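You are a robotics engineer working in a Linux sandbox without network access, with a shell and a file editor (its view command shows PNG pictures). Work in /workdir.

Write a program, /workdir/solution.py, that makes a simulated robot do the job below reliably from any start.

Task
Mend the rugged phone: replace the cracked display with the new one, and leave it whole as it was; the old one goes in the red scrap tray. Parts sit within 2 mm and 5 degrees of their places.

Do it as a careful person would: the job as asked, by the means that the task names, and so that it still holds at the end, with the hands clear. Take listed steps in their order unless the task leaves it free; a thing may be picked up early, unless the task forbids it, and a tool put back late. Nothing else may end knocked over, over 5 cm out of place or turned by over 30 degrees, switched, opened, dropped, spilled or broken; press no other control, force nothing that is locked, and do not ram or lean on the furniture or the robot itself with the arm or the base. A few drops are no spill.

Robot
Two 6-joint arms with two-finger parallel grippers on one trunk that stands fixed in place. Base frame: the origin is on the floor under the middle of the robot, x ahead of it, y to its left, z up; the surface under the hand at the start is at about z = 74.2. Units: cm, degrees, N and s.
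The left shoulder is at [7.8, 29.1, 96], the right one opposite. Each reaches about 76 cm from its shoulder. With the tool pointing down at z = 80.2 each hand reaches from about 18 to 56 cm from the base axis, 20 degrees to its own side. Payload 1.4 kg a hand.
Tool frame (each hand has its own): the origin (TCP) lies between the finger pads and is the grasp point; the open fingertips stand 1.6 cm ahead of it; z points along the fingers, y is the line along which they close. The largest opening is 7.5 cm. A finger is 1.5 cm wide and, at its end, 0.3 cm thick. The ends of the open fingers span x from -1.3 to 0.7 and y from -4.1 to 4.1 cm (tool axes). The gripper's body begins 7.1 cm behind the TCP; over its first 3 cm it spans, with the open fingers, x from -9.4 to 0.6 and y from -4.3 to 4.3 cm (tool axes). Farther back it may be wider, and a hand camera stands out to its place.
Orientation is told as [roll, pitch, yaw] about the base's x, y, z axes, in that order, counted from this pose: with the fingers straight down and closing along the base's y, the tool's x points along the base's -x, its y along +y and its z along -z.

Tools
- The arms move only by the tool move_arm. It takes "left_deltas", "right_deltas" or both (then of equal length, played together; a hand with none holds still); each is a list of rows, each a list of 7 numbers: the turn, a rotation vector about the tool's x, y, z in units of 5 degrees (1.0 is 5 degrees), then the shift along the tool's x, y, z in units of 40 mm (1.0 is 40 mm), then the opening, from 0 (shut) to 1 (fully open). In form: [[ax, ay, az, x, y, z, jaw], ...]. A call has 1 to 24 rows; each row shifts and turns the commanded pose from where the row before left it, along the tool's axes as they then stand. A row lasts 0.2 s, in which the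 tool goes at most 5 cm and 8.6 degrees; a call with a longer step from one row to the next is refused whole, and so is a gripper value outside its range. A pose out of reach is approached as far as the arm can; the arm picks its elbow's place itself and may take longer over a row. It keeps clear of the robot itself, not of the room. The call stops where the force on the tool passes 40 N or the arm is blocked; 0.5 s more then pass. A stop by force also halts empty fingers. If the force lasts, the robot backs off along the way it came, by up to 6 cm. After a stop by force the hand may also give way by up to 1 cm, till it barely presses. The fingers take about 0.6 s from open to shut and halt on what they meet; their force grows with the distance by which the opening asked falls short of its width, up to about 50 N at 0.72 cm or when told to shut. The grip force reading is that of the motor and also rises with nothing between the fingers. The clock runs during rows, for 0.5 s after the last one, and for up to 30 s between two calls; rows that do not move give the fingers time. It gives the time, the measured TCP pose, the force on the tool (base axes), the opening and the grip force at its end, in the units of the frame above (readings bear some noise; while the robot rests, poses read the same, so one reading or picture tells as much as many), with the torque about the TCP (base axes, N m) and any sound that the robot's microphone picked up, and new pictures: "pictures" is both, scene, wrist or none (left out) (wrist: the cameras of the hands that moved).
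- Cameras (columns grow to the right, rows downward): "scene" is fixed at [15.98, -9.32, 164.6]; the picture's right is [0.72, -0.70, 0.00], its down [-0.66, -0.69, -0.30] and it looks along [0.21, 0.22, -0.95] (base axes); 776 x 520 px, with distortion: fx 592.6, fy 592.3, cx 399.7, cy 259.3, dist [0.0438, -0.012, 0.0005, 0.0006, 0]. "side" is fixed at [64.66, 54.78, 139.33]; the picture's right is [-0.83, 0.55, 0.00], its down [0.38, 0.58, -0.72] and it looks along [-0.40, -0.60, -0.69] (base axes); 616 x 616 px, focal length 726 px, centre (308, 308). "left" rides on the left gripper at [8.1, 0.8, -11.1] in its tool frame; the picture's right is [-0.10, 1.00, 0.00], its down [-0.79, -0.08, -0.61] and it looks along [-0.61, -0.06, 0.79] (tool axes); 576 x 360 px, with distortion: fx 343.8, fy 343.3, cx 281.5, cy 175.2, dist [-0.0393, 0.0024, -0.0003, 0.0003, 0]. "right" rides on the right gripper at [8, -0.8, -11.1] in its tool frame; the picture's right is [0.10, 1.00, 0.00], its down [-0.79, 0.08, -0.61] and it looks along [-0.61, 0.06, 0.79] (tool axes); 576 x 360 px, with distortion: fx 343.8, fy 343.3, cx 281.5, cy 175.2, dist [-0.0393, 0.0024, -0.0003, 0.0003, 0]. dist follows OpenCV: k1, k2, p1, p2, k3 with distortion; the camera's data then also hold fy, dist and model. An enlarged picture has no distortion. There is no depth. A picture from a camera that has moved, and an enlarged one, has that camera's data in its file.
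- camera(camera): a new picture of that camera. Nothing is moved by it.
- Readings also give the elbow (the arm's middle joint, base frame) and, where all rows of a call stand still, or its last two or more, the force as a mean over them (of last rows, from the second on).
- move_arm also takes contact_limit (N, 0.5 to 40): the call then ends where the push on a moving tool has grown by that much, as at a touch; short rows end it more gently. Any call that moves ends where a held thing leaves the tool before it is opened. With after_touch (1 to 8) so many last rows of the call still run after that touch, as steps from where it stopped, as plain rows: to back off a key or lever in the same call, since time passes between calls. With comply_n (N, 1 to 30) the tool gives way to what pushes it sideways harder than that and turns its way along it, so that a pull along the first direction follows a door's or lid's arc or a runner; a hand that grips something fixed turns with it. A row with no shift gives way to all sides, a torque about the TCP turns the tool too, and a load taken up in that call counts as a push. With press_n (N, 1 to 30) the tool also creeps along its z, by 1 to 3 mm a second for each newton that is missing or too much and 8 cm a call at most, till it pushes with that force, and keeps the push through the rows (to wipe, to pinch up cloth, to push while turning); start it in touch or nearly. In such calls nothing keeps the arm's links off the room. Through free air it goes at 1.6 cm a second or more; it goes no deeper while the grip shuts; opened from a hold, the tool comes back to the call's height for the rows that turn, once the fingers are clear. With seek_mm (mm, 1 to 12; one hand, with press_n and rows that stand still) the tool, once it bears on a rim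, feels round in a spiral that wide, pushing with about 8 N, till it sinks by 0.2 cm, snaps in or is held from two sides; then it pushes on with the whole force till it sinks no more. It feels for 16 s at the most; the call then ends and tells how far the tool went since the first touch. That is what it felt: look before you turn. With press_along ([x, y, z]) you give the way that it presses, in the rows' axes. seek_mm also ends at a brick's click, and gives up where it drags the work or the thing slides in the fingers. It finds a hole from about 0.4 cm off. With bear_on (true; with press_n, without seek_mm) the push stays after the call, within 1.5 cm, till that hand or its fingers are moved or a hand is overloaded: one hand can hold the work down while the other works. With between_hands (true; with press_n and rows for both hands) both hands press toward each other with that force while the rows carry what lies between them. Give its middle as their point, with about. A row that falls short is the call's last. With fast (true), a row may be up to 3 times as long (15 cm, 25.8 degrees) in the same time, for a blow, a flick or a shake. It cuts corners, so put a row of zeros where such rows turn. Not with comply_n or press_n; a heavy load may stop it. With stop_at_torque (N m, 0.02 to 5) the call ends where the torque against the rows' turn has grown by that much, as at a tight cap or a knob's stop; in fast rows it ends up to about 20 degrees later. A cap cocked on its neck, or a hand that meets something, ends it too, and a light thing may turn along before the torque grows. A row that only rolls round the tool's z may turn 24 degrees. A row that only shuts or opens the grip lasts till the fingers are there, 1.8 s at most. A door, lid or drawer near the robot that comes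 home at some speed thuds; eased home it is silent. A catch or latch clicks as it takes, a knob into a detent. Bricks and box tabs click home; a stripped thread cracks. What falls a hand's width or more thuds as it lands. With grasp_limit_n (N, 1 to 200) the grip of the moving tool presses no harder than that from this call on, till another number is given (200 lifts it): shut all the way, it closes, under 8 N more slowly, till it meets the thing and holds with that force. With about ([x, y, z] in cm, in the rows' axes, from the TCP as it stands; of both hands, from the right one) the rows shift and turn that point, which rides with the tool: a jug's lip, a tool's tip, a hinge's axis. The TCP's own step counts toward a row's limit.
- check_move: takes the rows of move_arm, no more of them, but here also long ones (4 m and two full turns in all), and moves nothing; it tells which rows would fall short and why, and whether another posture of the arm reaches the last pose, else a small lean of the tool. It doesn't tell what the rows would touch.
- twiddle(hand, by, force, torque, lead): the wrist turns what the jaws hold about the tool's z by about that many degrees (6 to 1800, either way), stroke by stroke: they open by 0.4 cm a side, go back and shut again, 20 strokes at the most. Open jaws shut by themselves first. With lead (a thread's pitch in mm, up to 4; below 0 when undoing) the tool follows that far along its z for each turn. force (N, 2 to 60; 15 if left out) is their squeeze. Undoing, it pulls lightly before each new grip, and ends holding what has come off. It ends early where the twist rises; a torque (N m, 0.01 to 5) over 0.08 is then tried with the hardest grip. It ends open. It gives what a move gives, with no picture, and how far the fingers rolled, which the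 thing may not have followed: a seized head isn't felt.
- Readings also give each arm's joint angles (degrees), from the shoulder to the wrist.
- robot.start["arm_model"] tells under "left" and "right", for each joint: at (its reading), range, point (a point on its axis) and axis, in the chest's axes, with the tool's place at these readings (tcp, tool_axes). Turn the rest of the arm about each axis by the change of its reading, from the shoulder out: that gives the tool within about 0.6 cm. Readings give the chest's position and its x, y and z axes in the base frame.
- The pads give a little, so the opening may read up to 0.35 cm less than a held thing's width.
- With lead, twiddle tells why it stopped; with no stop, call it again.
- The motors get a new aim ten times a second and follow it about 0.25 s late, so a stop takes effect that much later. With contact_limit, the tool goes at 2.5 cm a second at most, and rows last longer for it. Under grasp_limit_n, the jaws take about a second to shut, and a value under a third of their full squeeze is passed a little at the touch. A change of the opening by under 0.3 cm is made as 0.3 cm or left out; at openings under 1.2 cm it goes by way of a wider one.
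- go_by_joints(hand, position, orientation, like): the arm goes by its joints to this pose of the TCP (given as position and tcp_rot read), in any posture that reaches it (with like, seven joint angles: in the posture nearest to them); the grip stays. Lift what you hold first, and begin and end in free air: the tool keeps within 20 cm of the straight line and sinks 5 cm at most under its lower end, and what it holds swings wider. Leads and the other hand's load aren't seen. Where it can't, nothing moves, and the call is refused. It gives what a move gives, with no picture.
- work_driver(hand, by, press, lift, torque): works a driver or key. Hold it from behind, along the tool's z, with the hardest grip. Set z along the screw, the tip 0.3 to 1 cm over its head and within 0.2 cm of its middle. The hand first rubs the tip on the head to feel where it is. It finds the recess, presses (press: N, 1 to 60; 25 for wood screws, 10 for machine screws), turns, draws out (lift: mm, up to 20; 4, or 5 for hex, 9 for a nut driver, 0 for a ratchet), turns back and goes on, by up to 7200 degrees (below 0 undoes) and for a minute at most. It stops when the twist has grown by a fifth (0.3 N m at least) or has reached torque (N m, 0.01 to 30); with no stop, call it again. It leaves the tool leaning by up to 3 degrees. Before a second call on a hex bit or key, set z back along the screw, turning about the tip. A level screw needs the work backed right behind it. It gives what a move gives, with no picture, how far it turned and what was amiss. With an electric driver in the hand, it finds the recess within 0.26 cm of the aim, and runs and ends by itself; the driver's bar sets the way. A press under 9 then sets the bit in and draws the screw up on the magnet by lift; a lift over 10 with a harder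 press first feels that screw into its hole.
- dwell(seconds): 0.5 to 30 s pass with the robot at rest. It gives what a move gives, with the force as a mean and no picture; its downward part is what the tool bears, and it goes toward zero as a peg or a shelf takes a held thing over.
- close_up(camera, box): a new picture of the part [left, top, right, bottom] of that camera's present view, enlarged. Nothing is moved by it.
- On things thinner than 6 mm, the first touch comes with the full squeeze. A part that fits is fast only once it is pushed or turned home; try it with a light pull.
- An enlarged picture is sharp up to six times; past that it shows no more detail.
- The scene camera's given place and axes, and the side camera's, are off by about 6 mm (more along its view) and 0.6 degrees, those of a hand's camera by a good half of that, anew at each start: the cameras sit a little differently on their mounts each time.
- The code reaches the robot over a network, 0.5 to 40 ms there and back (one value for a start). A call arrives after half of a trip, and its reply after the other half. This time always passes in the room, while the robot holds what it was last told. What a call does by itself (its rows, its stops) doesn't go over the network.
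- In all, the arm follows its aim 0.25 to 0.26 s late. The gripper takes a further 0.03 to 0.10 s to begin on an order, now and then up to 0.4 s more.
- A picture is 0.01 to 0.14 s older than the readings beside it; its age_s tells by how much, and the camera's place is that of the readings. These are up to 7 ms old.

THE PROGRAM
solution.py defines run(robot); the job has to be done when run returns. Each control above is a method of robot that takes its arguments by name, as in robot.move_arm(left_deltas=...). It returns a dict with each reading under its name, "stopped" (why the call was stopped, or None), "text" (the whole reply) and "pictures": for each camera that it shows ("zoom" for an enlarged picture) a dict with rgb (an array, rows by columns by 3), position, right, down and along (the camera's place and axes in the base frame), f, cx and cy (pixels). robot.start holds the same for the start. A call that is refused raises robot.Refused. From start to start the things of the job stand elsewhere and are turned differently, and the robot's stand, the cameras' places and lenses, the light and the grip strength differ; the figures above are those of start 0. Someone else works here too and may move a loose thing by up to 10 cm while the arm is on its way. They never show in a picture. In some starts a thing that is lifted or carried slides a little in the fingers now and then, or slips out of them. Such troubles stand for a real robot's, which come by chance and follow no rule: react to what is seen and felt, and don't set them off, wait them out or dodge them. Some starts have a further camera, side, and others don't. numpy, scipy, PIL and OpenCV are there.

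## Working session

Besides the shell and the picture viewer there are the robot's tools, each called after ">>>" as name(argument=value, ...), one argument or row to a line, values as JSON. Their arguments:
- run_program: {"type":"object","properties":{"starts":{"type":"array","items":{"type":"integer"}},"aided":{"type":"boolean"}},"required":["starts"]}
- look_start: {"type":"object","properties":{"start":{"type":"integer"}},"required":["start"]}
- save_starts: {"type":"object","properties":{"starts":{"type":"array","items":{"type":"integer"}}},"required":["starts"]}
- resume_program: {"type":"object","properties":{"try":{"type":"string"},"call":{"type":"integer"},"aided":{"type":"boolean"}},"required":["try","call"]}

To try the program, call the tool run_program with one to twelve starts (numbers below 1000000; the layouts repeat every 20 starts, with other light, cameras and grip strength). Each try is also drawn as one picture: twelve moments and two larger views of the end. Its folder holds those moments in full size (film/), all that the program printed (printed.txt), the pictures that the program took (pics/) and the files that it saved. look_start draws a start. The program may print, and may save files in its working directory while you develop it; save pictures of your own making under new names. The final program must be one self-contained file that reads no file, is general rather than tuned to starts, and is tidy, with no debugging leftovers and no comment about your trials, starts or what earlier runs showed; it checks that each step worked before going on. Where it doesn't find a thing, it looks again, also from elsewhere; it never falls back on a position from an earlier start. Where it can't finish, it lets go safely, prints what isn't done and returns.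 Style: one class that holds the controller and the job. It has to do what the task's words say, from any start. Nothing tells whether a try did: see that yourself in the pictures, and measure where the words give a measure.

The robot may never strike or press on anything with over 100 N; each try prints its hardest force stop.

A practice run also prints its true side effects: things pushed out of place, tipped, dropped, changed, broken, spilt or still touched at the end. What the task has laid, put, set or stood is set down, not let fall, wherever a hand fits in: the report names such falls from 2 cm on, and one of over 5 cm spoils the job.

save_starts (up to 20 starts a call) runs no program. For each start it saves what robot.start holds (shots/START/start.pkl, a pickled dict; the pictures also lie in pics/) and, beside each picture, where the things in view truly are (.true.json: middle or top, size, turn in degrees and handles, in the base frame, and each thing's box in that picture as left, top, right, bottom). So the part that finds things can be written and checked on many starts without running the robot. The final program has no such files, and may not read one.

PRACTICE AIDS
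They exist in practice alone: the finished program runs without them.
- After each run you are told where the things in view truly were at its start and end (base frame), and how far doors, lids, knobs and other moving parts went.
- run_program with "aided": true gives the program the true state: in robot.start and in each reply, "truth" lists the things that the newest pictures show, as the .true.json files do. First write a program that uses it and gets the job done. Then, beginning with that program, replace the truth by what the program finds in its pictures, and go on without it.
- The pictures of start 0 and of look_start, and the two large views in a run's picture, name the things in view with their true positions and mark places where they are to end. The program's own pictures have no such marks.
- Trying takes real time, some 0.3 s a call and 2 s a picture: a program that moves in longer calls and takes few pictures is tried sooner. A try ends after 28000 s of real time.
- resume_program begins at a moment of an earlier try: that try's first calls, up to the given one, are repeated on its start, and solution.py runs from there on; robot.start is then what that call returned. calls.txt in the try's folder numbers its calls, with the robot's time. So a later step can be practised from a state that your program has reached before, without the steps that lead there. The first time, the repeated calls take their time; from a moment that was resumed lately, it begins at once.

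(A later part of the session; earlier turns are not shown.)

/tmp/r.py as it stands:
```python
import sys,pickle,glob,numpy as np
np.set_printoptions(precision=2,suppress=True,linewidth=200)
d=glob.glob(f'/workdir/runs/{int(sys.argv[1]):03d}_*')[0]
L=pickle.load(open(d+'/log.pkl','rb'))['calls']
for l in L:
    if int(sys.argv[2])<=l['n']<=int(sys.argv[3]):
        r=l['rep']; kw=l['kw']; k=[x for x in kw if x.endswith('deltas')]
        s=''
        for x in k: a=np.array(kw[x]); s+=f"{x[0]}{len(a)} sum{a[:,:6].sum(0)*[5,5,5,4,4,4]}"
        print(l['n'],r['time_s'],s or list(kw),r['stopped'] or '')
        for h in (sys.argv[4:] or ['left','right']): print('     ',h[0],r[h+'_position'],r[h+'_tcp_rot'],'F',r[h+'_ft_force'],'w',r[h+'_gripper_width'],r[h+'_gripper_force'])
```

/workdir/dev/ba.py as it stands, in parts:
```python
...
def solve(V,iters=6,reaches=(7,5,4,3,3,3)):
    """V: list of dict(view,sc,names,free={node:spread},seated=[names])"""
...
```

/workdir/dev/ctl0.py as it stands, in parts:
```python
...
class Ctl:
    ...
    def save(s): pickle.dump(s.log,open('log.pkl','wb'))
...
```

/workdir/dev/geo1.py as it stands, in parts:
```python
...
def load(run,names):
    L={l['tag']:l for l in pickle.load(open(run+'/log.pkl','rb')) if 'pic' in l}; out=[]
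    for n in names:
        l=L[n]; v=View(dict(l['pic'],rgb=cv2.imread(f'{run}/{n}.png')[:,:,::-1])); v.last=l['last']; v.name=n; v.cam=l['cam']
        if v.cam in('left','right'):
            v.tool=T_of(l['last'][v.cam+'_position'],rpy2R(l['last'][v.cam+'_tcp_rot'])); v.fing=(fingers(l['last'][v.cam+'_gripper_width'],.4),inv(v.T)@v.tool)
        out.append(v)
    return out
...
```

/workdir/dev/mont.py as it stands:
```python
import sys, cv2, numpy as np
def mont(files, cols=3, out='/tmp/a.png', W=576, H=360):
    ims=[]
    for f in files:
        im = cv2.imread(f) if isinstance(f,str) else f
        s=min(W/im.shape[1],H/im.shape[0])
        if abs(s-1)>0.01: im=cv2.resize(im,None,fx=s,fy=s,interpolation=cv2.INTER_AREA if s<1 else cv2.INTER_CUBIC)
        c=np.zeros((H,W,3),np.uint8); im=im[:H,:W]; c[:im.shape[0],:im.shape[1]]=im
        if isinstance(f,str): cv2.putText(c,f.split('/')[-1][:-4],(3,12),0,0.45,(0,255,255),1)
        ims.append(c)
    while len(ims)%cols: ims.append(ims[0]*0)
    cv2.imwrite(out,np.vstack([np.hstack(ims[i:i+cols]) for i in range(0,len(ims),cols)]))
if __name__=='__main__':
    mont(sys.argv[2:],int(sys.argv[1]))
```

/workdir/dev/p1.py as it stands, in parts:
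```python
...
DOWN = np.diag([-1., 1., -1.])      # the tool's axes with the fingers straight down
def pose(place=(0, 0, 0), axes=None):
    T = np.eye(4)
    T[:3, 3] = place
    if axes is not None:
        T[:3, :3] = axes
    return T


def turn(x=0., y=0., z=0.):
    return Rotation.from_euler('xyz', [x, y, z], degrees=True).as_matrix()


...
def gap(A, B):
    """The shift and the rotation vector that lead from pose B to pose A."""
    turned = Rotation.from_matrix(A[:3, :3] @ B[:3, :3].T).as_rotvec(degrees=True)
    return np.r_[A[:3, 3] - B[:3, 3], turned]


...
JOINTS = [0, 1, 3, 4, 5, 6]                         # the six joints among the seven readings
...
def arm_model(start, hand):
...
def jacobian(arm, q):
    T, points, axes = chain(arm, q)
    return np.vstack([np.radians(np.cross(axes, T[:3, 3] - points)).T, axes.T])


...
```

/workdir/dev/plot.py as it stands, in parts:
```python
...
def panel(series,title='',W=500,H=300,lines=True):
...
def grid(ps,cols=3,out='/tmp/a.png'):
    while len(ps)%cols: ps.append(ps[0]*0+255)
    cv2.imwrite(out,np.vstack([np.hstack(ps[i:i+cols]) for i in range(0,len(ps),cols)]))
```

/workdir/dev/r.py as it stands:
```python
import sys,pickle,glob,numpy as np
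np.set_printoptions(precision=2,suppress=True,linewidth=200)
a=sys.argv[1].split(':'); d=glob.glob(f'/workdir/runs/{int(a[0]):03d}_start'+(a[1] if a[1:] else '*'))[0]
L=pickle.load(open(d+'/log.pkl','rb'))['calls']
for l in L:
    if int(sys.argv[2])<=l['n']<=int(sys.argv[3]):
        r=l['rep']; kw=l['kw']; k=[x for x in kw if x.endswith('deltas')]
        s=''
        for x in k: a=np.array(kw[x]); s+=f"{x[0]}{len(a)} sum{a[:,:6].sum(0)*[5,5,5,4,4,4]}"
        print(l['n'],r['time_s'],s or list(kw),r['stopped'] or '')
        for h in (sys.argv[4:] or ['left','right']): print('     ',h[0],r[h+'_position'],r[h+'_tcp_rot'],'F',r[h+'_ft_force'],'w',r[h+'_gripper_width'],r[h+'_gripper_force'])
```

```bash
cd /workdir; grep -v " see " runs/058_start87/dev.txt | sed -n '/new display t=/,$p' | cut -c1-170; echo; grep -v " see " runs/058_start94/dev.txt | sed -n '/new display t=/,$p' | cut -c1-170
```

```text
[287] =====  new display t=425
[302]   grasp new display w=4.9 lean 5 held [ 0.07 -0.    0.01  0.59 -0.84 -0.  ]
[304]   measure_hold new display [-2.97 -0.02  2.1 ]
[314]   align new display (0, 0.4) -> [-0.03  0.32]
[315]   lower new display [-0.08  0.35  0.13  0.51  0.1  -0.2 ]
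[316]   feel new display [-0.09  0.36  0.13  0.51  0.07 -0.23] hold [-2.98 -0.02  2.13] TRUE [47.8, 4.8, 77.0] [76.7, 77.2] t0
[326]   align new display [0. 0.] -> [ 0.03 -0.08]
[327]   lower new display [-0.09  0.03 -0.2  -0.31  0.38 -0.17]
[328]   sits new display True [ 0.   -0.04 -0.   -0.47  0.35 -0.11] [0.] TRUE [47.9, 4.4, 76.8] [76.6, 77.1] t1
[332]   sits new display True [ 0.03 -0.   -0.    0.   -0.   -0.12] [] TRUE [48.0, 4.5, 76.8] [76.6, 77.1] t0
[335]   sits new display True [-0.  -0.  -0.   0.   0.  -0.1] [] TRUE [48.0, 4.5, 76.8] [76.6, 77.1] t0
[335] =====  far bracket t=466
[350]   grasp far bracket w=4.29 lean 25 held [-0.04 -0.   -0.01  0.15  0.53  0.  ]
[352]   measure_hold far bracket [ 0.57 -0.    1.74]
[360]   align far bracket (0, 0.3) -> [-0.07  0.24]
[361]   lower far bracket [-0.08  0.33  0.28  0.32 -0.15 -0.  ]
[362]   feel far bracket [ 0.24  0.29  0.33  0.18 -0.4   0.04] hold [ 0.37 -0.01  2.01] TRUE [54.0, 4.8, 77.4] [77.2, 77.6] t1
[368]   align far bracket [0. 0.] -> [ 0.04 -0.03]
[369]   lower far bracket [-0.02  0.01  0.1  -0.48  0.44 -0.03]
[370]   sits far bracket False [ 0.01 -0.05  0.31 -0.7   0.37 -0.07] [0] TRUE [53.7, 4.4, 77.4] [77.2, 77.6] t0
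[373]   align far bracket [0. 0.] -> [0.05 0.01]
[374]   lower far bracket [ 0.    0.02  0.12 -0.26  0.23  0.02]
[375]   sits far bracket False [-0.15 -0.01  0.3  -0.3   0.05 -0.13] [0] TRUE [53.8, 4.5, 77.2] [77.1, 77.4] t0
[379]   align far bracket (0, 0.3) -> [-0.01  0.25]
[380]   lower far bracket [ 0.08  0.29  0.56  0.55 -0.55 -0.15]
[381]   feel far bracket [ 0.63  0.24  0.33  0.56 -0.67  0.04] hold [ 0.17 -0.03  2.33] TRUE [54.0, 4.7, 77.6] [77.4, 77.8] t1
[389]   align far bracket [0.07 0.  ] -> [ 0.03 -0.01]
[390]   lower far bracket [-0.02  0.02  0.13 -0.03  0.36 -0.03]
[391]   sits far bracket False [-0.28  0.06  0.32 -0.06  0.22 -0.04] [0] TRUE [53.7, 4.5, 77.3] [77.1, 77.4] t0
[394]   align far bracket (0, 0.3) -> [-0.03  0.21]
[395]   lower far bracket [-0.15  0.28  0.23  0.51 -0.23 -0.2 ]
[396]   feel far bracket [-0.07  0.26  0.33  0.43 -0.32 -0.18] hold [ 0.49 -0.    1.79] TRUE [53.9, 4.7, 77.3] [77.1, 77.5] t1
[407]   align far bracket [-0.07  0.  ] -> [-0.06 -0.02]
[408]   lower far bracket [-0.07 -0.02  0.18 -0.12  0.16 -0.22]
[409]   sits far bracket False [-0.03 -0.02  0.22 -0.18  0.03 -0.18] [0] TRUE [53.9, 4.5, 77.2] [77.0, 77.3] t0
[414]   align far bracket [ 0.   -0.07] -> [-0.03 -0.07]
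[415]   lower far bracket [-0.09 -0.04  0.1  -0.05  0.54 -0.04]
[416]   sits far bracket False [-0.03 -0.07  0.24 -0.11  0.36 -0.03] [0] TRUE [53.9, 4.4, 77.2] [77.0, 77.4] t0
[419]   align far bracket [0.   0.07] -> [0.07 0.12]
[420]   lower far bracket [ 0.03  0.16  0.14  0.51  0.02 -0.04]
[421]   sits far bracket False [ 0.08  0.14  0.31  0.45 -0.14 -0.11] [0] TRUE [54.0, 4.6, 77.3] [77.1, 77.5] t0
[424]   align far bracket [0.14 0.  ] -> [ 0.11 -0.02]
[425]   lower far bracket [-0.07  0.09 -0.23  0.18  0.33 -0.02]
[426]   sits far bracket True [ 0.01  0.04 -0.02  0.13  0.1  -0.02] [0] TRUE [53.9, 4.5, 76.9] [76.7, 77.1] t0
[430]   sits far bracket True [-0.07  0.04  0.04 -0.01 -0.03  0.1 ] [] TRUE [53.9, 4.5, 76.9] [76.7, 77.1] t0
[430] =====  near bracket t=540
[445]   grasp near bracket w=4.29 lean -0 held [-0.05  0.    0.02  0.07 -0.05  0.  ]
[447]   measure_hold near bracket [-0.16  0.    1.7 ]
[456]   align near bracket (0, 0.3) -> [0.05 0.4 ]
[457]   lower near bracket [-0.02  0.44  0.19  1.04 -0.31 -0.02]
[458]   feel near bracket [-0.04  0.45  0.33  1.04 -0.36  0.07] hold [-0.22  0.01  1.73] TRUE [41.9, 4.9, 77.3] [77.1, 77.5] t2
[461]   align near bracket [0. 0.] -> [0.02 0.01]
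[462]   lower near bracket [-0.04  0.05 -0.1   0.14  0.23 -0.1 ]
[463]   sits near bracket True [ 0.01  0.04 -0.05  0.08  0.39 -0.07] [0] TRUE [41.9, 4.5, 76.9] [76.7, 77.1] t0
[467]   sits near bracket False [-0.12  0.04  0.07 -0.    0.01  0.14] [] TRUE [41.9, 4.5, 76.9] [76.7, 77.1] t0
[467] TROUBLE in check_seat the near bracket does not sit in its seat
[492]   grasp near bracket w=4.29 lean 0 held [ 0.06 -0.   -0.   -0.27  0.22 -0.  ]
[497]   measure_hold near bracket [-0.25 -0.    1.84]
[503]   align near bracket (0, 0.3) -> [-0.11  0.29]
[504]   lower near bracket [-0.21  0.34  0.15  0.12  0.08 -0.15]
[505]   feel near bracket [-0.08  0.3   0.33 -0.09  0.05 -0.17] hold [-0.29  0.    1.82] TRUE [41.9, 4.8, 77.2] [77.1, 77.4] t0
[511]   align near bracket [0. 0.] -> [ 0.02 -0.  ]
[512]   lower near bracket [-0.11  0.07 -0.07 -0.29  0.46  0.29]
[513]   sits near bracket True [-0.03  0.03  0.02 -0.37  0.58  0.29] [0] TRUE [41.9, 4.5, 76.9] [76.7, 77.1] t0
[517]   sits near bracket True [-0.13  0.04  0.09 -0.01  0.01  0.2 ] [] TRUE [41.9, 4.5, 76.9] [76.7, 77.1] t0
[517] =====  bezel t=618
[533]   grasp bezel w=5.93 lean 1 held [-0.09  0.    0.02 -0.15  0.16 -0.  ]
[535]   measure_hold bezel [-3.89 -0.02  1.75]
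[544]   align bezel [-0.1  0. ] -> [-0.11  0.07]
[545]   lower bezel [-0.12  0.09 -0.06  0.02 -0.16  0.26]
[546]   sits bezel True [-0.01  0.01  0.11 -0.17 -0.56  0.24] [0] TRUE [47.9, 4.5, 77.1] [76.6, 77.7] t1
[550]   sits bezel True [-0.03  0.01  0.12 -0.1   0.27  0.14] [] TRUE [48.0, 4.5, 77.1] [76.7, 77.4] t0
[551]   grip w=4.98
[562] HEARD snap
[563]   press bezel True [-0.03  0.01  0.12 -0.1   0.27  0.14]
[565]   sits bezel True [ 0.  0.  0. -0. -0.  0.] [] TRUE [48.0, 4.5, 77.0] [76.6, 77.3] t0
[565] =====  orange bumper t=662
[579]   grasp orange bumper w=6.35 lean 25 held [-0.07 -0.    0.01  0.28 -0.24  0.  ]
[581]   measure_hold orange bumper [ 0.7  -0.    1.94]
[591]   align orange bumper [0.15 0.  ] -> [0.13 0.01]
[592]   lower orange bumper [-0.01  0.1   0.6   0.33 -0.27  0.16]
[598] HEARD snap
[599]   press orange bumper True [-0.17 -0.07  0.16 -0.22 -0.37 -0.09]
[603]   sits orange bumper True [ 0. -0.  0.  0.  0.  0.] [] TRUE [54.7, 4.5, 77.1] [76.4, 77.9] t0
[603] =====  grey bumper t=702
[618]   grasp grey bumper w=6.35 lean -0 held [-0.06  0.   -0.   -0.28 -0.05  0.  ]
[620]   measure_hold grey bumper [0.09 0.   2.03]
[630]   align grey bumper [-0.15  0.  ] -> [-0.18 -0.02]
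[631]   lower grey bumper [-0.32  0.07  0.7   0.3   0.82  0.29]
[638] HEARD snap
[639]   press grey bumper True [ 0.04 -0.08 -0.02  0.1   0.06 -0.01]
[643]   sits grey bumper True [-0.  0. -0. -0.  0.  0.] [] TRUE [41.4, 4.5, 77.1] [76.4, 77.9] t0
[643] ===== withdraw t=739

[271] =====  new display t=388
[283]   grasp new display w=4.91 lean 0 held [-0.07 -0.   -0.1   0.03  0.1  -0.  ]
[285]   measure_hold new display [-2.96  0.01  1.88]
[308]   align new display (0, 0.4) -> [-0.04  0.31]
[309]   lower new display [-0.02  0.3   0.21  0.02 -0.21 -0.03]
[310]   feel new display [ 0.04  0.28  0.13 -0.01 -3.19 -0.02] hold [-3.    0.02  1.25] TRUE [42.9, 9.8, 77.0] [76.8, 77.3] t1
[315]   align new display [0. 0.] -> [ 0.02 -0.06]
[316]   lower new display [-0.12  0.01  0.01 -0.26  0.17 -0.01]
[317]   sits new display False [-0.01 -0.04  0.12 -0.25  0.01 -0.01] [0.02] TRUE [43.0, 9.4, 76.9] [76.6, 77.2] t1
[320]   align new display [0. 0.] -> [-0.06  0.03]
[321]   lower new display [-0.19  0.05 -0.05  0.08  0.34  0.02]
[322]   sits new display False [-0.06 -0.02  0.06 -0.02 -1.42 -0.06] [0.] TRUE [42.9, 9.4, 76.9] [76.6, 77.2] t1
[325]   align new display (0, 0.4) -> [-0.04  0.28]
[326]   lower new display [-0.08  0.27  0.03 -0.12 -0.49 -0.36]
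[327]   feel new display [ 0.09  0.22  0.13 -0.18 -0.52 -0.32] hold [-3.05 -0.    1.32] TRUE [43.0, 9.7, 77.1] [76.7, 77.4] t1
[337]   align new display [0.03 0.  ] -> [ 0.03 -0.02]
[338]   lower new display [-0.12  0.05 -0.1  -0.4   0.64  0.05]
[339]   sits new display False [ 0.   -0.02  0.1  -0.5   0.5  -0.07] [0.] TRUE [43.0, 9.5, 77.0] [76.6, 77.4] t2
[346]   align new display [-0.03  0.  ] -> [0.02 0.04]
[347]   lower new display [-0.15  0.12 -0.25  0.01  0.14  0.01]
[348]   sits new display True [-0.    0.07 -0.02  0.    0.16 -0.1 ] [0.] TRUE [42.9, 9.6, 76.9] [76.7, 77.2] t0
[352]   sits new display True [ 0.02 -0.01 -0.    0.   -0.   -0.13] [] TRUE [43.0, 9.5, 76.8] [76.6, 77.1] t0
[355]   sits new display True [ 0.01  0.01 -0.    0.   -0.   -0.06] [] TRUE [43.0, 9.5, 76.8] [76.6, 77.1] t0
[355] =====  far bracket t=452
[375]   grasp far bracket w=4.32 lean 5 held [ 0.22  0.   -0.07  0.04 -0.56 -0.  ]
[377]   measure_hold far bracket [0.04 0.01 1.9 ]
[384]   align far bracket (0, 0.3) -> [-0.08  0.17]
[385]   lower far bracket [-0.07  0.18  0.26 -0.37 -0.73 -0.22]
[386]   feel far bracket [ 0.04  0.22  0.33 -0.28 -0.65 -0.09] hold [-0.03  0.01  1.94] TRUE [48.8, 9.8, 77.4] [77.2, 77.6] t2
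[393]   align far bracket [0. 0.] -> [ 0.02 -0.1 ]
[394]   lower far bracket [-0.13  0.06 -0.06 -0.35  0.59 -0.24]
[395]   sits far bracket False [-0.04  0.1   0.22 -0.22  0.55 -0.28] [0] TRUE [48.8, 9.6, 77.3] [77.0, 77.5] t2
[401]   align far bracket [0. 0.] -> [0.06 0.02]
[402]   lower far bracket [-0.11  0.1  -0.1   0.54  0.12 -0.06]
[403]   sits far bracket True [ 0.05  0.06  0.18  0.52 -0.08 -0.12] [0] TRUE [48.9, 9.6, 77.2] [77.0, 77.5] t2
[407]   sits far bracket True [-0.04  0.03  0.06 -0.02 -0.06  0.61] [] TRUE [49.0, 9.6, 76.9] [76.7, 77.1] t0
[407] =====  near bracket t=496
[432]   grasp near bracket w=4.32 lean 0 held [-0.37  0.   -0.06  0.27  0.98  0.  ]
[434]   measure_hold near bracket [0.3  0.01 1.77]
[442]   align near bracket (0, 0.3) -> [-0.04  0.27]
[443]   lower near bracket [-0.16  0.34  0.17  0.19 -0.29 -0.06]
[444]   feel near bracket [-0.11  0.3   0.33  0.12 -0.42  0.04] hold [0.3  0.01 1.74] TRUE [36.8, 9.8, 77.3] [77.1, 77.5] t1
[450]   align near bracket [0. 0.] -> [-0.02 -0.03]
[451]   lower near bracket [-0.15  0.05  0.11 -0.27  0.29  0.01]
[452]   sits near bracket False [-0.03 -0.02  0.23 -0.37  0.16  0.02] [0] TRUE [36.9, 9.5, 77.2] [77.0, 77.4] t1
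[461]   align near bracket [0. 0.] -> [0.01 0.  ]
[462]   lower near bracket [-0.06  0.05  0.12  0.24  0.01  0.21]
[463]   sits near bracket False [-0.02  0.03  0.2   0.23 -0.01  0.33] [0] TRUE [36.9, 9.5, 77.2] [76.9, 77.4] t1
[467]   align near bracket [0.07 0.  ] -> [ 0.03 -0.04]
[468]   lower near bracket [-0.09  0.03  0.05  0.35  0.45  0.02]
[469]   sits near bracket False [-0.02 -0.03  0.2   0.17  0.36  0.07] [0] TRUE [36.9, 9.5, 77.2] [76.9, 77.4] t1
[472]   align near bracket [-0.07  0.  ] -> [-0.07  0.02]
[473]   lower near bracket [-0.08  0.02  0.14 -0.13 -0.24 -0.14]
[474]   sits near bracket False [-0.02 -0.03  0.21 -0.3  -0.3  -0.12] [0] TRUE [36.9, 9.5, 77.2] [77.0, 77.4] t1
[479]   align near bracket [ 0.   -0.07] -> [ 0.05 -0.05]
[480]   lower near bracket [-0.07  0.02  0.06  0.04  0.2  -0.27]
[481]   sits near bracket False [-0.01 -0.02  0.2  -0.04  0.09 -0.21] [0] TRUE [36.9, 9.5, 77.2] [76.9, 77.4] t1
[495]   align near bracket [0.   0.07] -> [ 0.04 -0.01]
[496]   lower near bracket [-0.11  0.08  0.08 -0.13 -0.27  0.19]
[497]   sits near bracket False [-0.02  0.03  0.21 -0.19 -0.36  0.19] [0] TRUE [36.9, 9.5, 77.2] [76.9, 77.4] t1
[506]   align near bracket [0.14 0.  ] -> [0.12 0.06]
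[507]   lower near bracket [-0.06  0.14  0.08  0.54  0.64 -0.17]
[508]   sits near bracket True [ 0.02  0.04  0.2   0.45  0.49 -0.16] [0] TRUE [36.9, 9.5, 77.2] [76.9, 77.4] t2
[512]   sits near bracket True [-0.04  0.04  0.03 -0.   -0.01  0.29] [] TRUE [36.9, 9.5, 76.9] [76.7, 77.1] t0
[512] =====  bezel t=578
[530]   grasp bezel w=5.93 lean 0 held [ 0.07  0.    0.02  0.27 -0.17 -0.  ]
[532]   measure_hold bezel [-4.07 -0.03  1.7 ]
[546]   align bezel [-0.04  0.  ] -> [-0.05  0.  ]
[547]   lower bezel [-0.16  0.06 -0.04 -0.42  0.38 -0.04]
[548]   sits bezel True [-0.04  0.03  0.12 -0.41  0.02  0.05] [0] TRUE [42.9, 9.5, 77.1] [76.7, 77.5] t0
[552]   sits bezel True [-0.03  0.02  0.09 -0.13  0.19  0.01] [] TRUE [42.9, 9.5, 77.1] [76.7, 77.4] t0
[553]   grip w=5.03
[565] HEARD snap
[566]   press bezel True [-0.03  0.02  0.09 -0.13  0.19  0.01]
[568]   sits bezel True [ 0.  0.  0.  0. -0. -0.] [] TRUE [43.0, 9.5, 77.0] [76.6, 77.3] t0
[568] =====  orange bumper t=627
[584]   grasp orange bumper w=6.31 lean 0 held [-0.18  0.   -0.09 -0.05  0.22  0.  ]
[586]   measure_hold orange bumper [0.18 0.   2.15]
[601]   align orange bumper [0.15 0.  ] -> [0.16 0.06]
[602]   lower orange bumper [-0.08  0.16  0.28  0.81  0.26 -0.28]
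[608] HEARD snap
[609]   press orange bumper True [-0.01 -0.04  0.08 -0.02 -0.54 -0.04]
[613]   sits orange bumper True [-0.  0. -0. -0. -0. -0.] [] TRUE [49.9, 9.5, 77.5] [76.7, 78.2] t2
[613] =====  grey bumper t=669
[629]   grasp grey bumper w=6.34 lean -0 held [ 0.03  0.   -0.01  0.04 -0.22 -0.  ]
[631]   measure_hold grey bumper [ 0.02 -0.    2.05]
[645]   align grey bumper [-0.15  0.  ] -> [-0.13 -0.  ]
[646]   lower grey bumper [-0.37  0.14  0.48  0.85 -0.07 -0.17]
[655]   press grey bumper False [ 0.06 -0.02 -0.02  0.08  0.11 -0.19]
[659]   align grey bumper [-0.15  0.  ] -> [-0.19  0.03]
[660]   lower grey bumper [-0.43  0.13  0.63  0.18  0.63  0.11]
[669]   press grey bumper False [ 0.03 -0.01  0.07  0.21  0.41 -0.15]
[678]   align grey bumper [-0.08  0.  ] -> [-0.03 -0.02]
[679]   lower grey bumper [-0.23  0.1   0.7   0.47  0.16  0.1 ]
[685] HEARD snap
[686]   press grey bumper True [ 0.03  0.08 -0.01  0.17  0.1  -0.31]
[690]   sits grey bumper True [-0. -0. -0. -0. -0.  0.] [] TRUE [36.3, 9.5, 77.1] [76.4, 77.9] t0
[690] ===== withdraw t=745
```

```bash
cd /workdir; grep -E "^\[(30[0-9]|31[0-9]|32[0-7])\]" runs/058_start94/dev.txt | cut -c1-150; rm -f /tmp/a.png; python3 dev/dv.py 58:94 1 3 285 308 310 317 322 613
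```

```text
[300]    see l fixture s0 0.96 slack[ 0.15  0.02  0.13 -0.01  0.36  0.15]
[300]    see l new dis s0 1.00
[305]    see l fixture s0 0.96 slack[-0.13 -0.03 -0.15  0.08 -0.24  0.02]
[305]    see l new dis s0 0.64
[305]    see l new dis s0.8 1.00 new d[-0.01  0.01  0.26 -0.04 -3.63  0.03]
[308]    see l fixture s0 0.95 slack[ 0.08  0.11  0.19 -0.01  0.15 -0.03]
[308]    see l new dis s0 0.84
[308]   align new display (0, 0.4) -> [-0.04  0.31]
[309]   lower new display [-0.02  0.3   0.21  0.02 -0.21 -0.03]
[310]    see l fixture s0 0.95 slack[ 0.02  0.02  0.07 -0.04  0.13  0.03]
[310]    see l new dis s0 0.46
[310]    see l new dis s0.8 1.00 new d[ 0.    0.    0.15  0.   -2.85 -0.04]
[310]   feel new display [ 0.04  0.28  0.13 -0.01 -3.19 -0.02] hold [-3.    0.02  1.25] TRUE [42.9, 9.8, 77.0] [76.8, 77.3] t1
[313]    see l fixture s0 0.94 slack[-0.07 -0.05 -0.08 -0.06  0.09  0.11]
[313]    see l new dis s0 0.81
[315]    see l fixture s0 0.95 slack[ 0.    0.01 -0.02  0.03 -0.09 -0.06]
[315]    see l new dis s0 0.81
[315]   align new display [0. 0.] -> [ 0.02 -0.06]
[316]   lower new display [-0.12  0.01  0.01 -0.26  0.17 -0.01]
[317]    see l fixture s0 0.94 slack[ 0.09  0.06  0.14  0.02  0.17 -0.02]
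[317]    see l new dis s0 0.78
[317]   sits new display False [-0.01 -0.04  0.12 -0.25  0.01 -0.01] [0.02] TRUE [43.0, 9.4, 76.9] [76.6, 77.2] t1
[320]    see l fixture s0 0.80 slack[-0.08 -0.04 -0.22  0.13 -0.16  0.06]
[320]    see l new dis s0 0.81
[320]   align new display [0. 0.] -> [-0.06  0.03]
[321]   lower new display [-0.19  0.05 -0.05  0.08  0.34  0.02]
[322]    see l fixture s0 0.92 slack[ 0.07  0.06  0.24 -0.13  0.1  -0.08]
[322]    see l new dis s0 0.72
[322]    see l new dis s0.8 0.95 new d[ 0.01 -0.01  0.03  0.05 -1.66 -0.05]
[322]   sits new display False [-0.06 -0.02  0.06 -0.02 -1.42 -0.06] [0.] TRUE [42.9, 9.4, 76.9] [76.6, 77.2] t1
[325]    see l fixture s0 0.89 slack[-0.06  0.01 -0.19  0.33  0.17 -0.06]
[325]    see l new dis s0 1.00
[325]   align new display (0, 0.4) -> [-0.04  0.28]
[326]   lower new display [-0.08  0.27  0.03 -0.12 -0.49 -0.36]
[327]    see l fixture s0 0.85 slack[ 0.12  0.03  0.23 -0.07  0.04  0.07]
[327]    see l new dis s0 0.97
[327]   feel new display [ 0.09  0.22  0.13 -0.18 -0.52 -0.32] hold [-3.05 -0.    1.32] TRUE [43.0, 9.7, 77.1] [76.7, 77.4] t1
```

View /tmp/a.png

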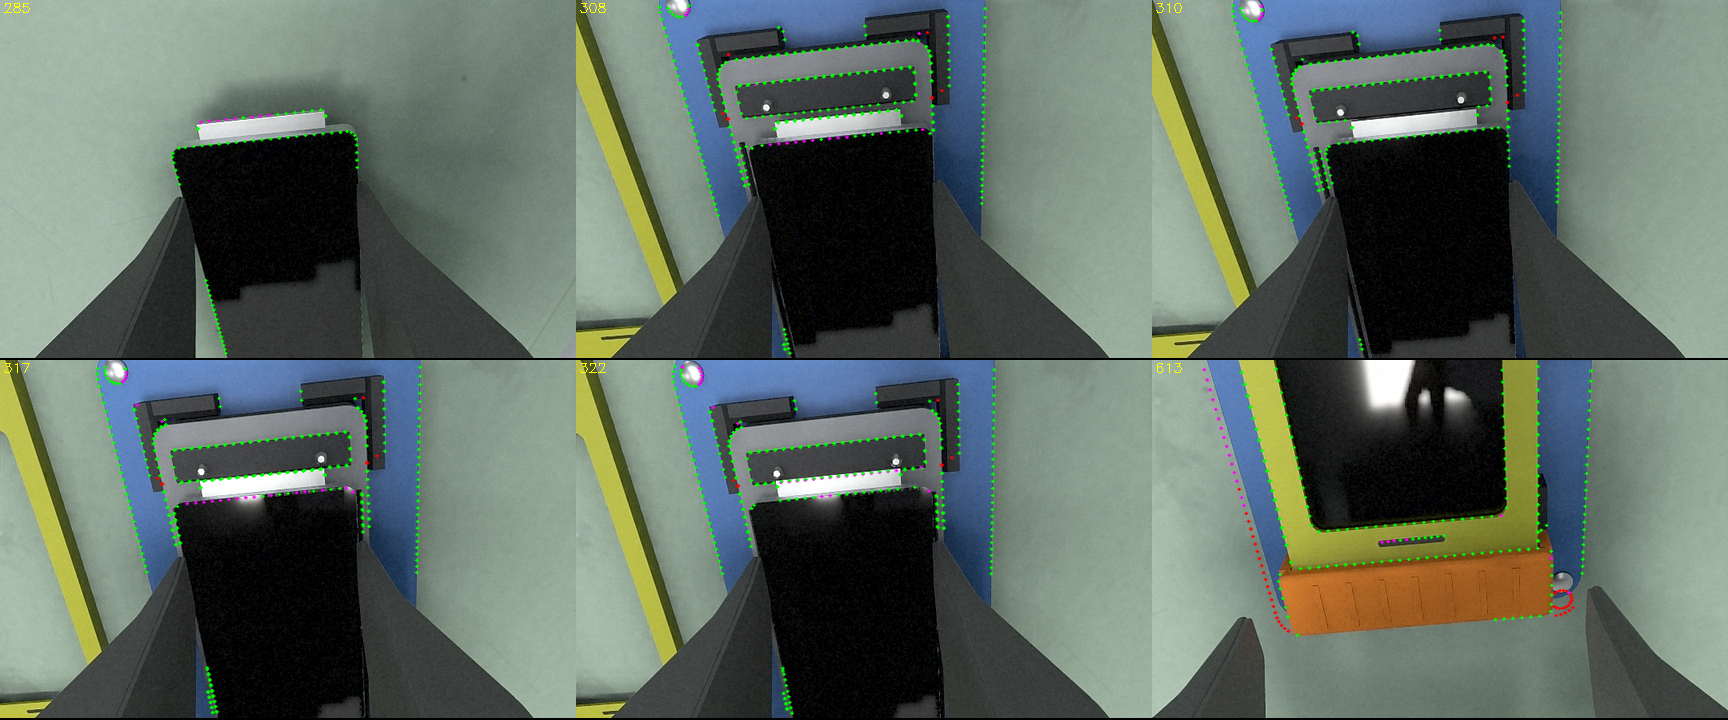

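```bash
cd /workdir; python3 dev/r.py 58:94 600 616 left | cut -c1-200; python3 - <<'E'
import pickle
L=pickle.load(open('/workdir/runs/058_start94/log.pkl','rb'))['calls']
for c in L:
    if 603<=c['n']<=613: print(c['n'],{k:(v if k!='left_deltas' else [round(r[6],2) for r in v]) for k,v in c['kw'].items()}, c['rep']['left_joint angles'])
E
grep -E "^\[(61[0-9]|62[0-9]|6[3-9][0-9])\].*fixture" runs/058_start94/dev.txt | cut -c1-150
```

```text
600 657.3 ['hand', 'position', 'orientation', 'like'] 
      l [50.09, 8.91, 80.25] [-0.7, -3.3, -0.1] F [4.7, -1.5, -0.8] w 6.51 53.0
602 658.7 l3 sum[-1.74  3.97  0.03  1.38  0.6   3.53] 
      l [49.79, 8.98, 79.3] [-0.5, -2.4, -0.1] F [-7.4, 2.7, 0.3] w 6.51 52.9
603 659.8 l3 sum[ 2.91 -2.88 -1.76 -0.77 -0.38 -2.17] 
      l [49.88, 9.02, 79.16] [-1.5, -3.1, 0.7] F [9.1, -4.0, -0.3] w 6.51 53.6
604 660.9 l3 sum[-2.81  2.57  2.54  1.13  0.37  2.36] 
      l [49.63, 8.86, 79.03] [-1.0, -2.5, 0.2] F [-8.3, 3.8, 0.1] w 6.51 52.8
605 661.8 l2 sum[-0.76  1.2  -1.06  0.45  0.45  1.86] 
      l [49.75, 8.91, 78.78] [-1.0, -2.7, 0.3] F [-1.3, 0.7, 6.5] w 6.51 53.1
606 662.8 l2 sum[-0.9   1.03  0.04  0.44  0.3   1.34] 
      l [49.77, 8.88, 78.66] [-1.0, -2.7, 0.3] F [4.0, -1.5, 11.2] w 6.51 52.8
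607 663.7 l2 sum[-0.9   1.03  0.05  0.45  0.3   1.33] 
      l [49.78, 8.92, 78.55] [-0.9, -2.7, 0.3] F [3.8, -2.1, 14.7] w 6.51 53.2
608 664.6 l2 sum[-0.9   1.03  0.06  0.47  0.29  1.33] 
      l [49.79, 8.93, 78.36] [-1.0, -2.8, 0.3] F [5.2, -1.8, 17.9] w 6.51 53.7
609 665.5 l2 sum[ 4.69 -5.5  -0.18 -2.09 -1.39 -7.04] 
      l [49.77, 8.83, 79.1] [-1.2, -3.1, 0.3] F [-5.9, 3.7, -2.3] w 6.51 53.4
610 666.2 l1 sum[ 0.13 -0.52 -0.09 -0.15 -0.04 -0.06] 
      l [50.04, 8.78, 79.25] [-1.3, -3.6, 0.3] F [-0.2, 0.8, -2.0] w 6.51 53.5
611 667.6 l3 sum[0. 0. 0. 0. 0. 0.] 
      l [49.92, 8.8, 79.25] [-1.2, -3.4, 0.3] F [-4.3, 1.1, -0.8] w 7.5 0.1
612 669.1 l5 sum[ 0.85 -1.97 -0.05 -0.86 -0.28 -3.99] 
      l [49.87, 8.87, 81.25] [-1.1, -3.2, 0.3] F [-0.7, 0.1, -2.2] w 7.5 0.0
615 670.9 l2 sum[ 0.59  0.5   0.42 -0.03  0.22 -0.53] 
      l [50.23, 8.9, 82.32] [-1.6, -3.8, 0.4] F [2.5, -0.3, -0.4] w 7.5 0.1
616 673.3 l9 sum[-0.4  -0.5   5.12 16.59 17.39  0.88] 
      l [34.37, 26.87, 80.41] [-1.3, -3.7, -4.4] F [3.2, -0.5, -0.6] w 7.5 0.0
603 {'left_deltas': [0.73, 0.73, 0.73]} [23.4, 66.3, 0.0, 44.9, 65.4, 89.9, 24.1]
604 {'left_deltas': [0.73, 0.73, 0.73]} [23.8, 66.9, 0.0, 44.0, 66.4, 90.1, 23.9]
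605 {'left_deltas': [0.73, 0.73]} [23.7, 67.2, 0.0, 44.0, 65.9, 90.2, 24.0]
606 {'left_deltas': [0.73, 0.73]} [23.7, 67.4, 0.0, 43.9, 65.9, 90.2, 24.0]
607 {'left_deltas': [0.73, 0.73]} [23.7, 67.5, 0.0, 43.9, 65.8, 90.2, 24.0]
608 {'left_deltas': [0.73, 0.73]} [23.7, 67.4, 0.0, 44.4, 65.2, 90.3, 24.0]
609 {'left_deltas': [0.73, 0.73]} [23.8, 66.5, 0.0, 44.5, 65.7, 90.2, 24.0]
610 {'left_deltas': [0.73]} [23.7, 66.6, 0.0, 43.9, 65.7, 90.3, 24.0]
611 {'left_deltas': [1.0, 1.0, 1.0], 'grasp_limit_n': 25} [23.7, 66.6, 0.0, 44.0, 65.8, 90.3, 24.0]
612 {'left_deltas': [1.0, 1.0, 1.0, 1.0, 1.0]} [23.7, 65.9, 0.0, 40.9, 69.9, 90.3, 24.0]
[613]    see l fixture s0.8 0.76 slack[-0.2  -0.16 -0.31 -0.02 -1.19  0.35]
[634]    see l fixture s1.5 0.80 slack[ 0.59 -0.06  0.54 -0.06  0.06  0.09]
[641]    see l fixture s0 0.72 slack[-0.09 -0.05 -0.06  0.11  0.35 -0.07]
[645]    see l fixture s0 0.72 slack[-0.02  0.   -0.   -0.    0.25 -0.06]
[659]    see l fixture s0 0.73 slack[-0.   -0.    0.11  0.04  0.2  -0.08]
[675]    see l fixture s0 0.98 slack[-0.04  0.04 -0.09 -0.03  0.7   0.17]
[678]    see l fixture s0 0.99 slack[-0.02 -0.04 -0.    0.09 -0.08  0.03]
[690]    see l fixture s0.8 0.96 slack[-0.06  0.1  -0.08 -0.01 -0.1  -0.19]
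```

```bash
cd /workdir; cat > /tmp/lag.py <<'E'
import sys; sys.path.insert(0,'/workdir/dev')
from dv import *
from plot import *
E
cat dev/plot.py | head -30; cat > /tmp/lag.py <<'E'
import sys; sys.path.insert(0,'/workdir/dev')
from dv import *
import matplotlib
E
python3 /tmp/lag.py; cat dev/lag2.py
```

```text
import cv2, numpy as np
COL=[(200,0,0),(0,140,0),(0,0,220),(0,150,200),(200,0,200),(120,120,0),(0,0,0)]
def panel(series,title='',W=500,H=300,lines=True):
    im=np.full((H,W,3),255,np.uint8)
    X=np.concatenate([np.asarray(s[0],float) for s in series]);Y=np.concatenate([np.asarray(s[1],float) for s in series])
    x0,x1,y0,y1=X.min(),X.max()+1e-9,Y.min(),Y.max()+1e-9
    f=lambda x,y:(int(45+(x-x0)/(x1-x0)*(W-55)),int(H-20-(y-y0)/(y1-y0)*(H-40)))
    for t in np.linspace(0,1,5):
        y=y0+t*(y1-y0);cv2.line(im,f(x0,y),f(x1,y),(225,)*3);cv2.putText(im,f'{y:.2f}',(0,f(x0,y)[1]+4),0,.35,(0,0,0))
        x=x0+t*(x1-x0);cv2.line(im,f(x,y0),f(x,y1),(225,)*3);cv2.putText(im,f'{x:.2f}',(f(x,y0)[0]-15,H-5),0,.35,(0,0,0))
    for k,s in enumerate(series):
        P=[f(a,b) for a,b in zip(s[0],s[1])]
        for i,p in enumerate(P):
            cv2.circle(im,p,2,COL[k%7],-1)
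            if lines and i: cv2.line(im,P[i-1],p,COL[k%7],1)
    cv2.putText(im,title,(50,12),0,.45,(0,0,0))
    return im
def grid(ps,cols=3,out='/tmp/a.png'):
    while len(ps)%cols: ps.append(ps[0]*0+255)
    cv2.imwrite(out,np.vstack([np.hstack(ps[i:i+cols]) for i in range(0,len(ps),cols)]))
import sys; sys.path.insert(0,'/workdir/dev')
from base import *
import pickle
np.set_printoptions(precision=2,suppress=True,linewidth=170)
st=pickle.load(open('shots/15/start.pkl','rb')); K=Kin(st,'left')
D=pickle.load(open('runs/010_start15/data.pkl','rb'))
for d in D[:22]:
    print(d['qs'][-1]-d['q'], np.array(d['rep']['left_position']), d['rep']['left_tcp_rot'])
L=np.array([d['qs'][-1]-d['q'] for d in D])
for a,b in((0,10),(10,65),(65,120)):
    E=np.array([K.fk(d['qs'][-1]-L[a:b].mean(0))[:3,3]-d['rep']['left_position'] for d in D[a:b]])
    print(L[a:b].mean(0),L[a:b].std(0),E.std(0))
D=pickle.load(open('runs/006_start15/data.pkl','rb'))
for d in D[:34]+D[-28:]:
    print(d['tag'],d['Ts'][-1][:3,3],d['rep']['left_position'],d['rep']['left_joint angles'])Traceback (most recent call last):
  File "/tmp/lag.py", line 3, in <module>
    import matplotlib
ModuleNotFoundError: No module named 'matplotlib'
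```

```bash
cd /workdir; cat > /tmp/lag.py <<'E'
import sys; sys.path.insert(0,'/workdir/dev')
from dv import *
from plot import panel,grid
st=pickle.load(open('/workdir/shots/0/start.pkl','rb')); arm=arm_model(st,'left')
rows=[]
runs=sorted(glob.glob('/workdir/runs/05[2-8]_*'))
for k,d in enumerate(runs):
    try: L=pickle.load(open(d+'/log.pkl','rb'))['calls']
    except: continue
    for a,b in zip(L,L[1:]):
        if b['kw'].get('hand')=='left' and not b['rep']['stopped']:
            q0,q1=(np.array(c['rep']['left_joint angles'])[JOINTS] for c in (a,b))
            # offset of stand: use reading->model consistency
            R=pose(b['rep']['left_position'],turn(*b['rep']['left_tcp_rot'])@DOWN)
            T=pose(b['kw']['position'],turn(*b['kw']['orientation'])@DOWN)
            lag=np.linalg.solve(jacobian(arm,q1),gap(T,R))
            r=np.linalg.norm(R[:2,3]-[7.8,29.1])
            rows.append([k,b['n'],r,*q1,*(q1-q0),*lag,b['rep']['left_gripper_force']])
A=np.array(rows); np.save('/tmp/lag.npy',A); print(A.shape,len(runs))
ps=[]
for j in range(6):
    up=(A[:,9+j]>.25)&(A[:,9+j]<3); dn=(A[:,9+j]<-.25)&(A[:,9+j]>-3)
    ps.append(panel([(A[m,2],np.clip(A[m,15+j],-3,3)) for m in (up,dn)],f'joint {j}',lines=False,W=560,H=420))
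grid(ps)
E
rm -f /tmp/a.png; python3 /tmp/lag.py
```

```text
(2301, 22) 19
```

View /tmp/a.png

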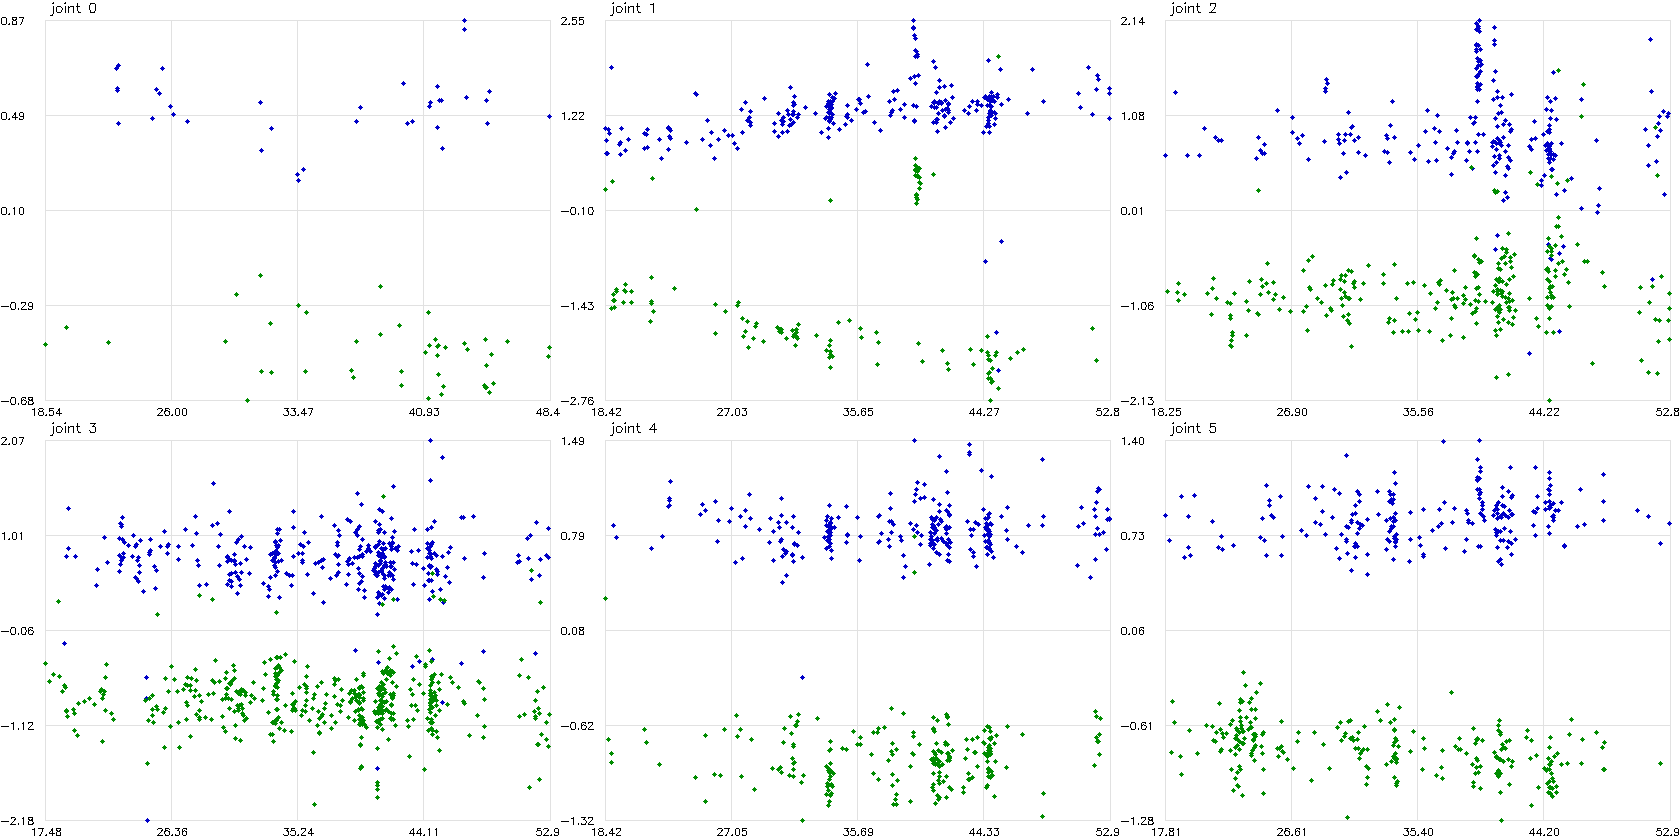

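```bash
cd /workdir; cat /tmp/c.py | head -30; rm -f /tmp/a.png; python3 - <<'E'
import sys; sys.path.insert(0,'/workdir/dev')
from dv import *
ims=[]
for c in (285,291,300,305,308,310,315,327):
    try:
        im=cv2.imread(f'/workdir/runs/058_start94/v{c:04d}.png')[95:215,150:390]
    except Exception as e: continue
    im=cv2.resize((255*(im/255)**.6).astype(np.uint8),None,fx=2.4,fy=3,interpolation=cv2.INTER_CUBIC); cv2.putText(im,str(c),(3,12),0,.45,(0,255,255),1); ims.append(im)
mont(ims,3,W=576,H=360)
E
grep -E "^\[(28[0-9]|29[0-9])\]" runs/058_start94/dev.txt | cut -c1-150
```

```text
import sys; sys.path.insert(0,'/workdir/dev')
from dv import *
# crops around a part: RUN:call ...
name=sys.argv[1].replace('_',' '); ims=[]
for a in sys.argv[2:]:
    run,c=a.rsplit(':',1); ts=[t for t in tracks(run) if t['pic'][0]==int(c)]; t=ts[-1]; v=loadview(run,t); sc=dress(t)
    uv=pixels(v,apply(placed(sc,name),[0,0,.2])); z=2
    raw=cv2.resize((255*(v['rgb'][:,:,::-1]/255)**.7).astype(np.uint8),None,fx=z,fy=z,interpolation=cv2.INTER_CUBIC)
    for im in (raw,drawfit(v,sc,[name],z)):
        im=cv2.getRectSubPix(im,(576,200),tuple(map(float,uv*z))); cv2.putText(im,a,(3,12),0,.45,(0,255,255),1); ims.append(im)
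mont(ims,2,W=576,H=200)
[281]    see l new dis s0 0.94 new d[ 0.   -0.   -0.02  0.02 -0.05 -0.11]
[283]   grasp new display w=4.91 lean 0 held [-0.07 -0.   -0.1   0.03  0.1  -0.  ]
[285]    see l new dis s0.4 0.89 new d[ 0.08  0.01  0.1  -0.04  0.06  0.24]
[285]   measure_hold new display [-2.96  0.01  1.88]
[288]    see l fixture s1.5 0.96 slack[ 0.23 -0.18  0.12 -0.4  -0.23  0.47]
[288]    see l new dis s0 0.80
[290]    see l fixture s0 0.96 slack[-0.1   0.05 -0.06  0.31  0.1  -0.23]
[290]    see l new dis s0 0.74
[290]    see l new dis s0.8 1.00 new d[ 0.05 -0.    0.28 -0.03 -3.84  0.06][ WARN:0@0.339] global loadsave.cpp:275 findDecoder imread_('/workdir/runs/058_start94/v0291.png'): can't open/read file: check file path/integrity
```

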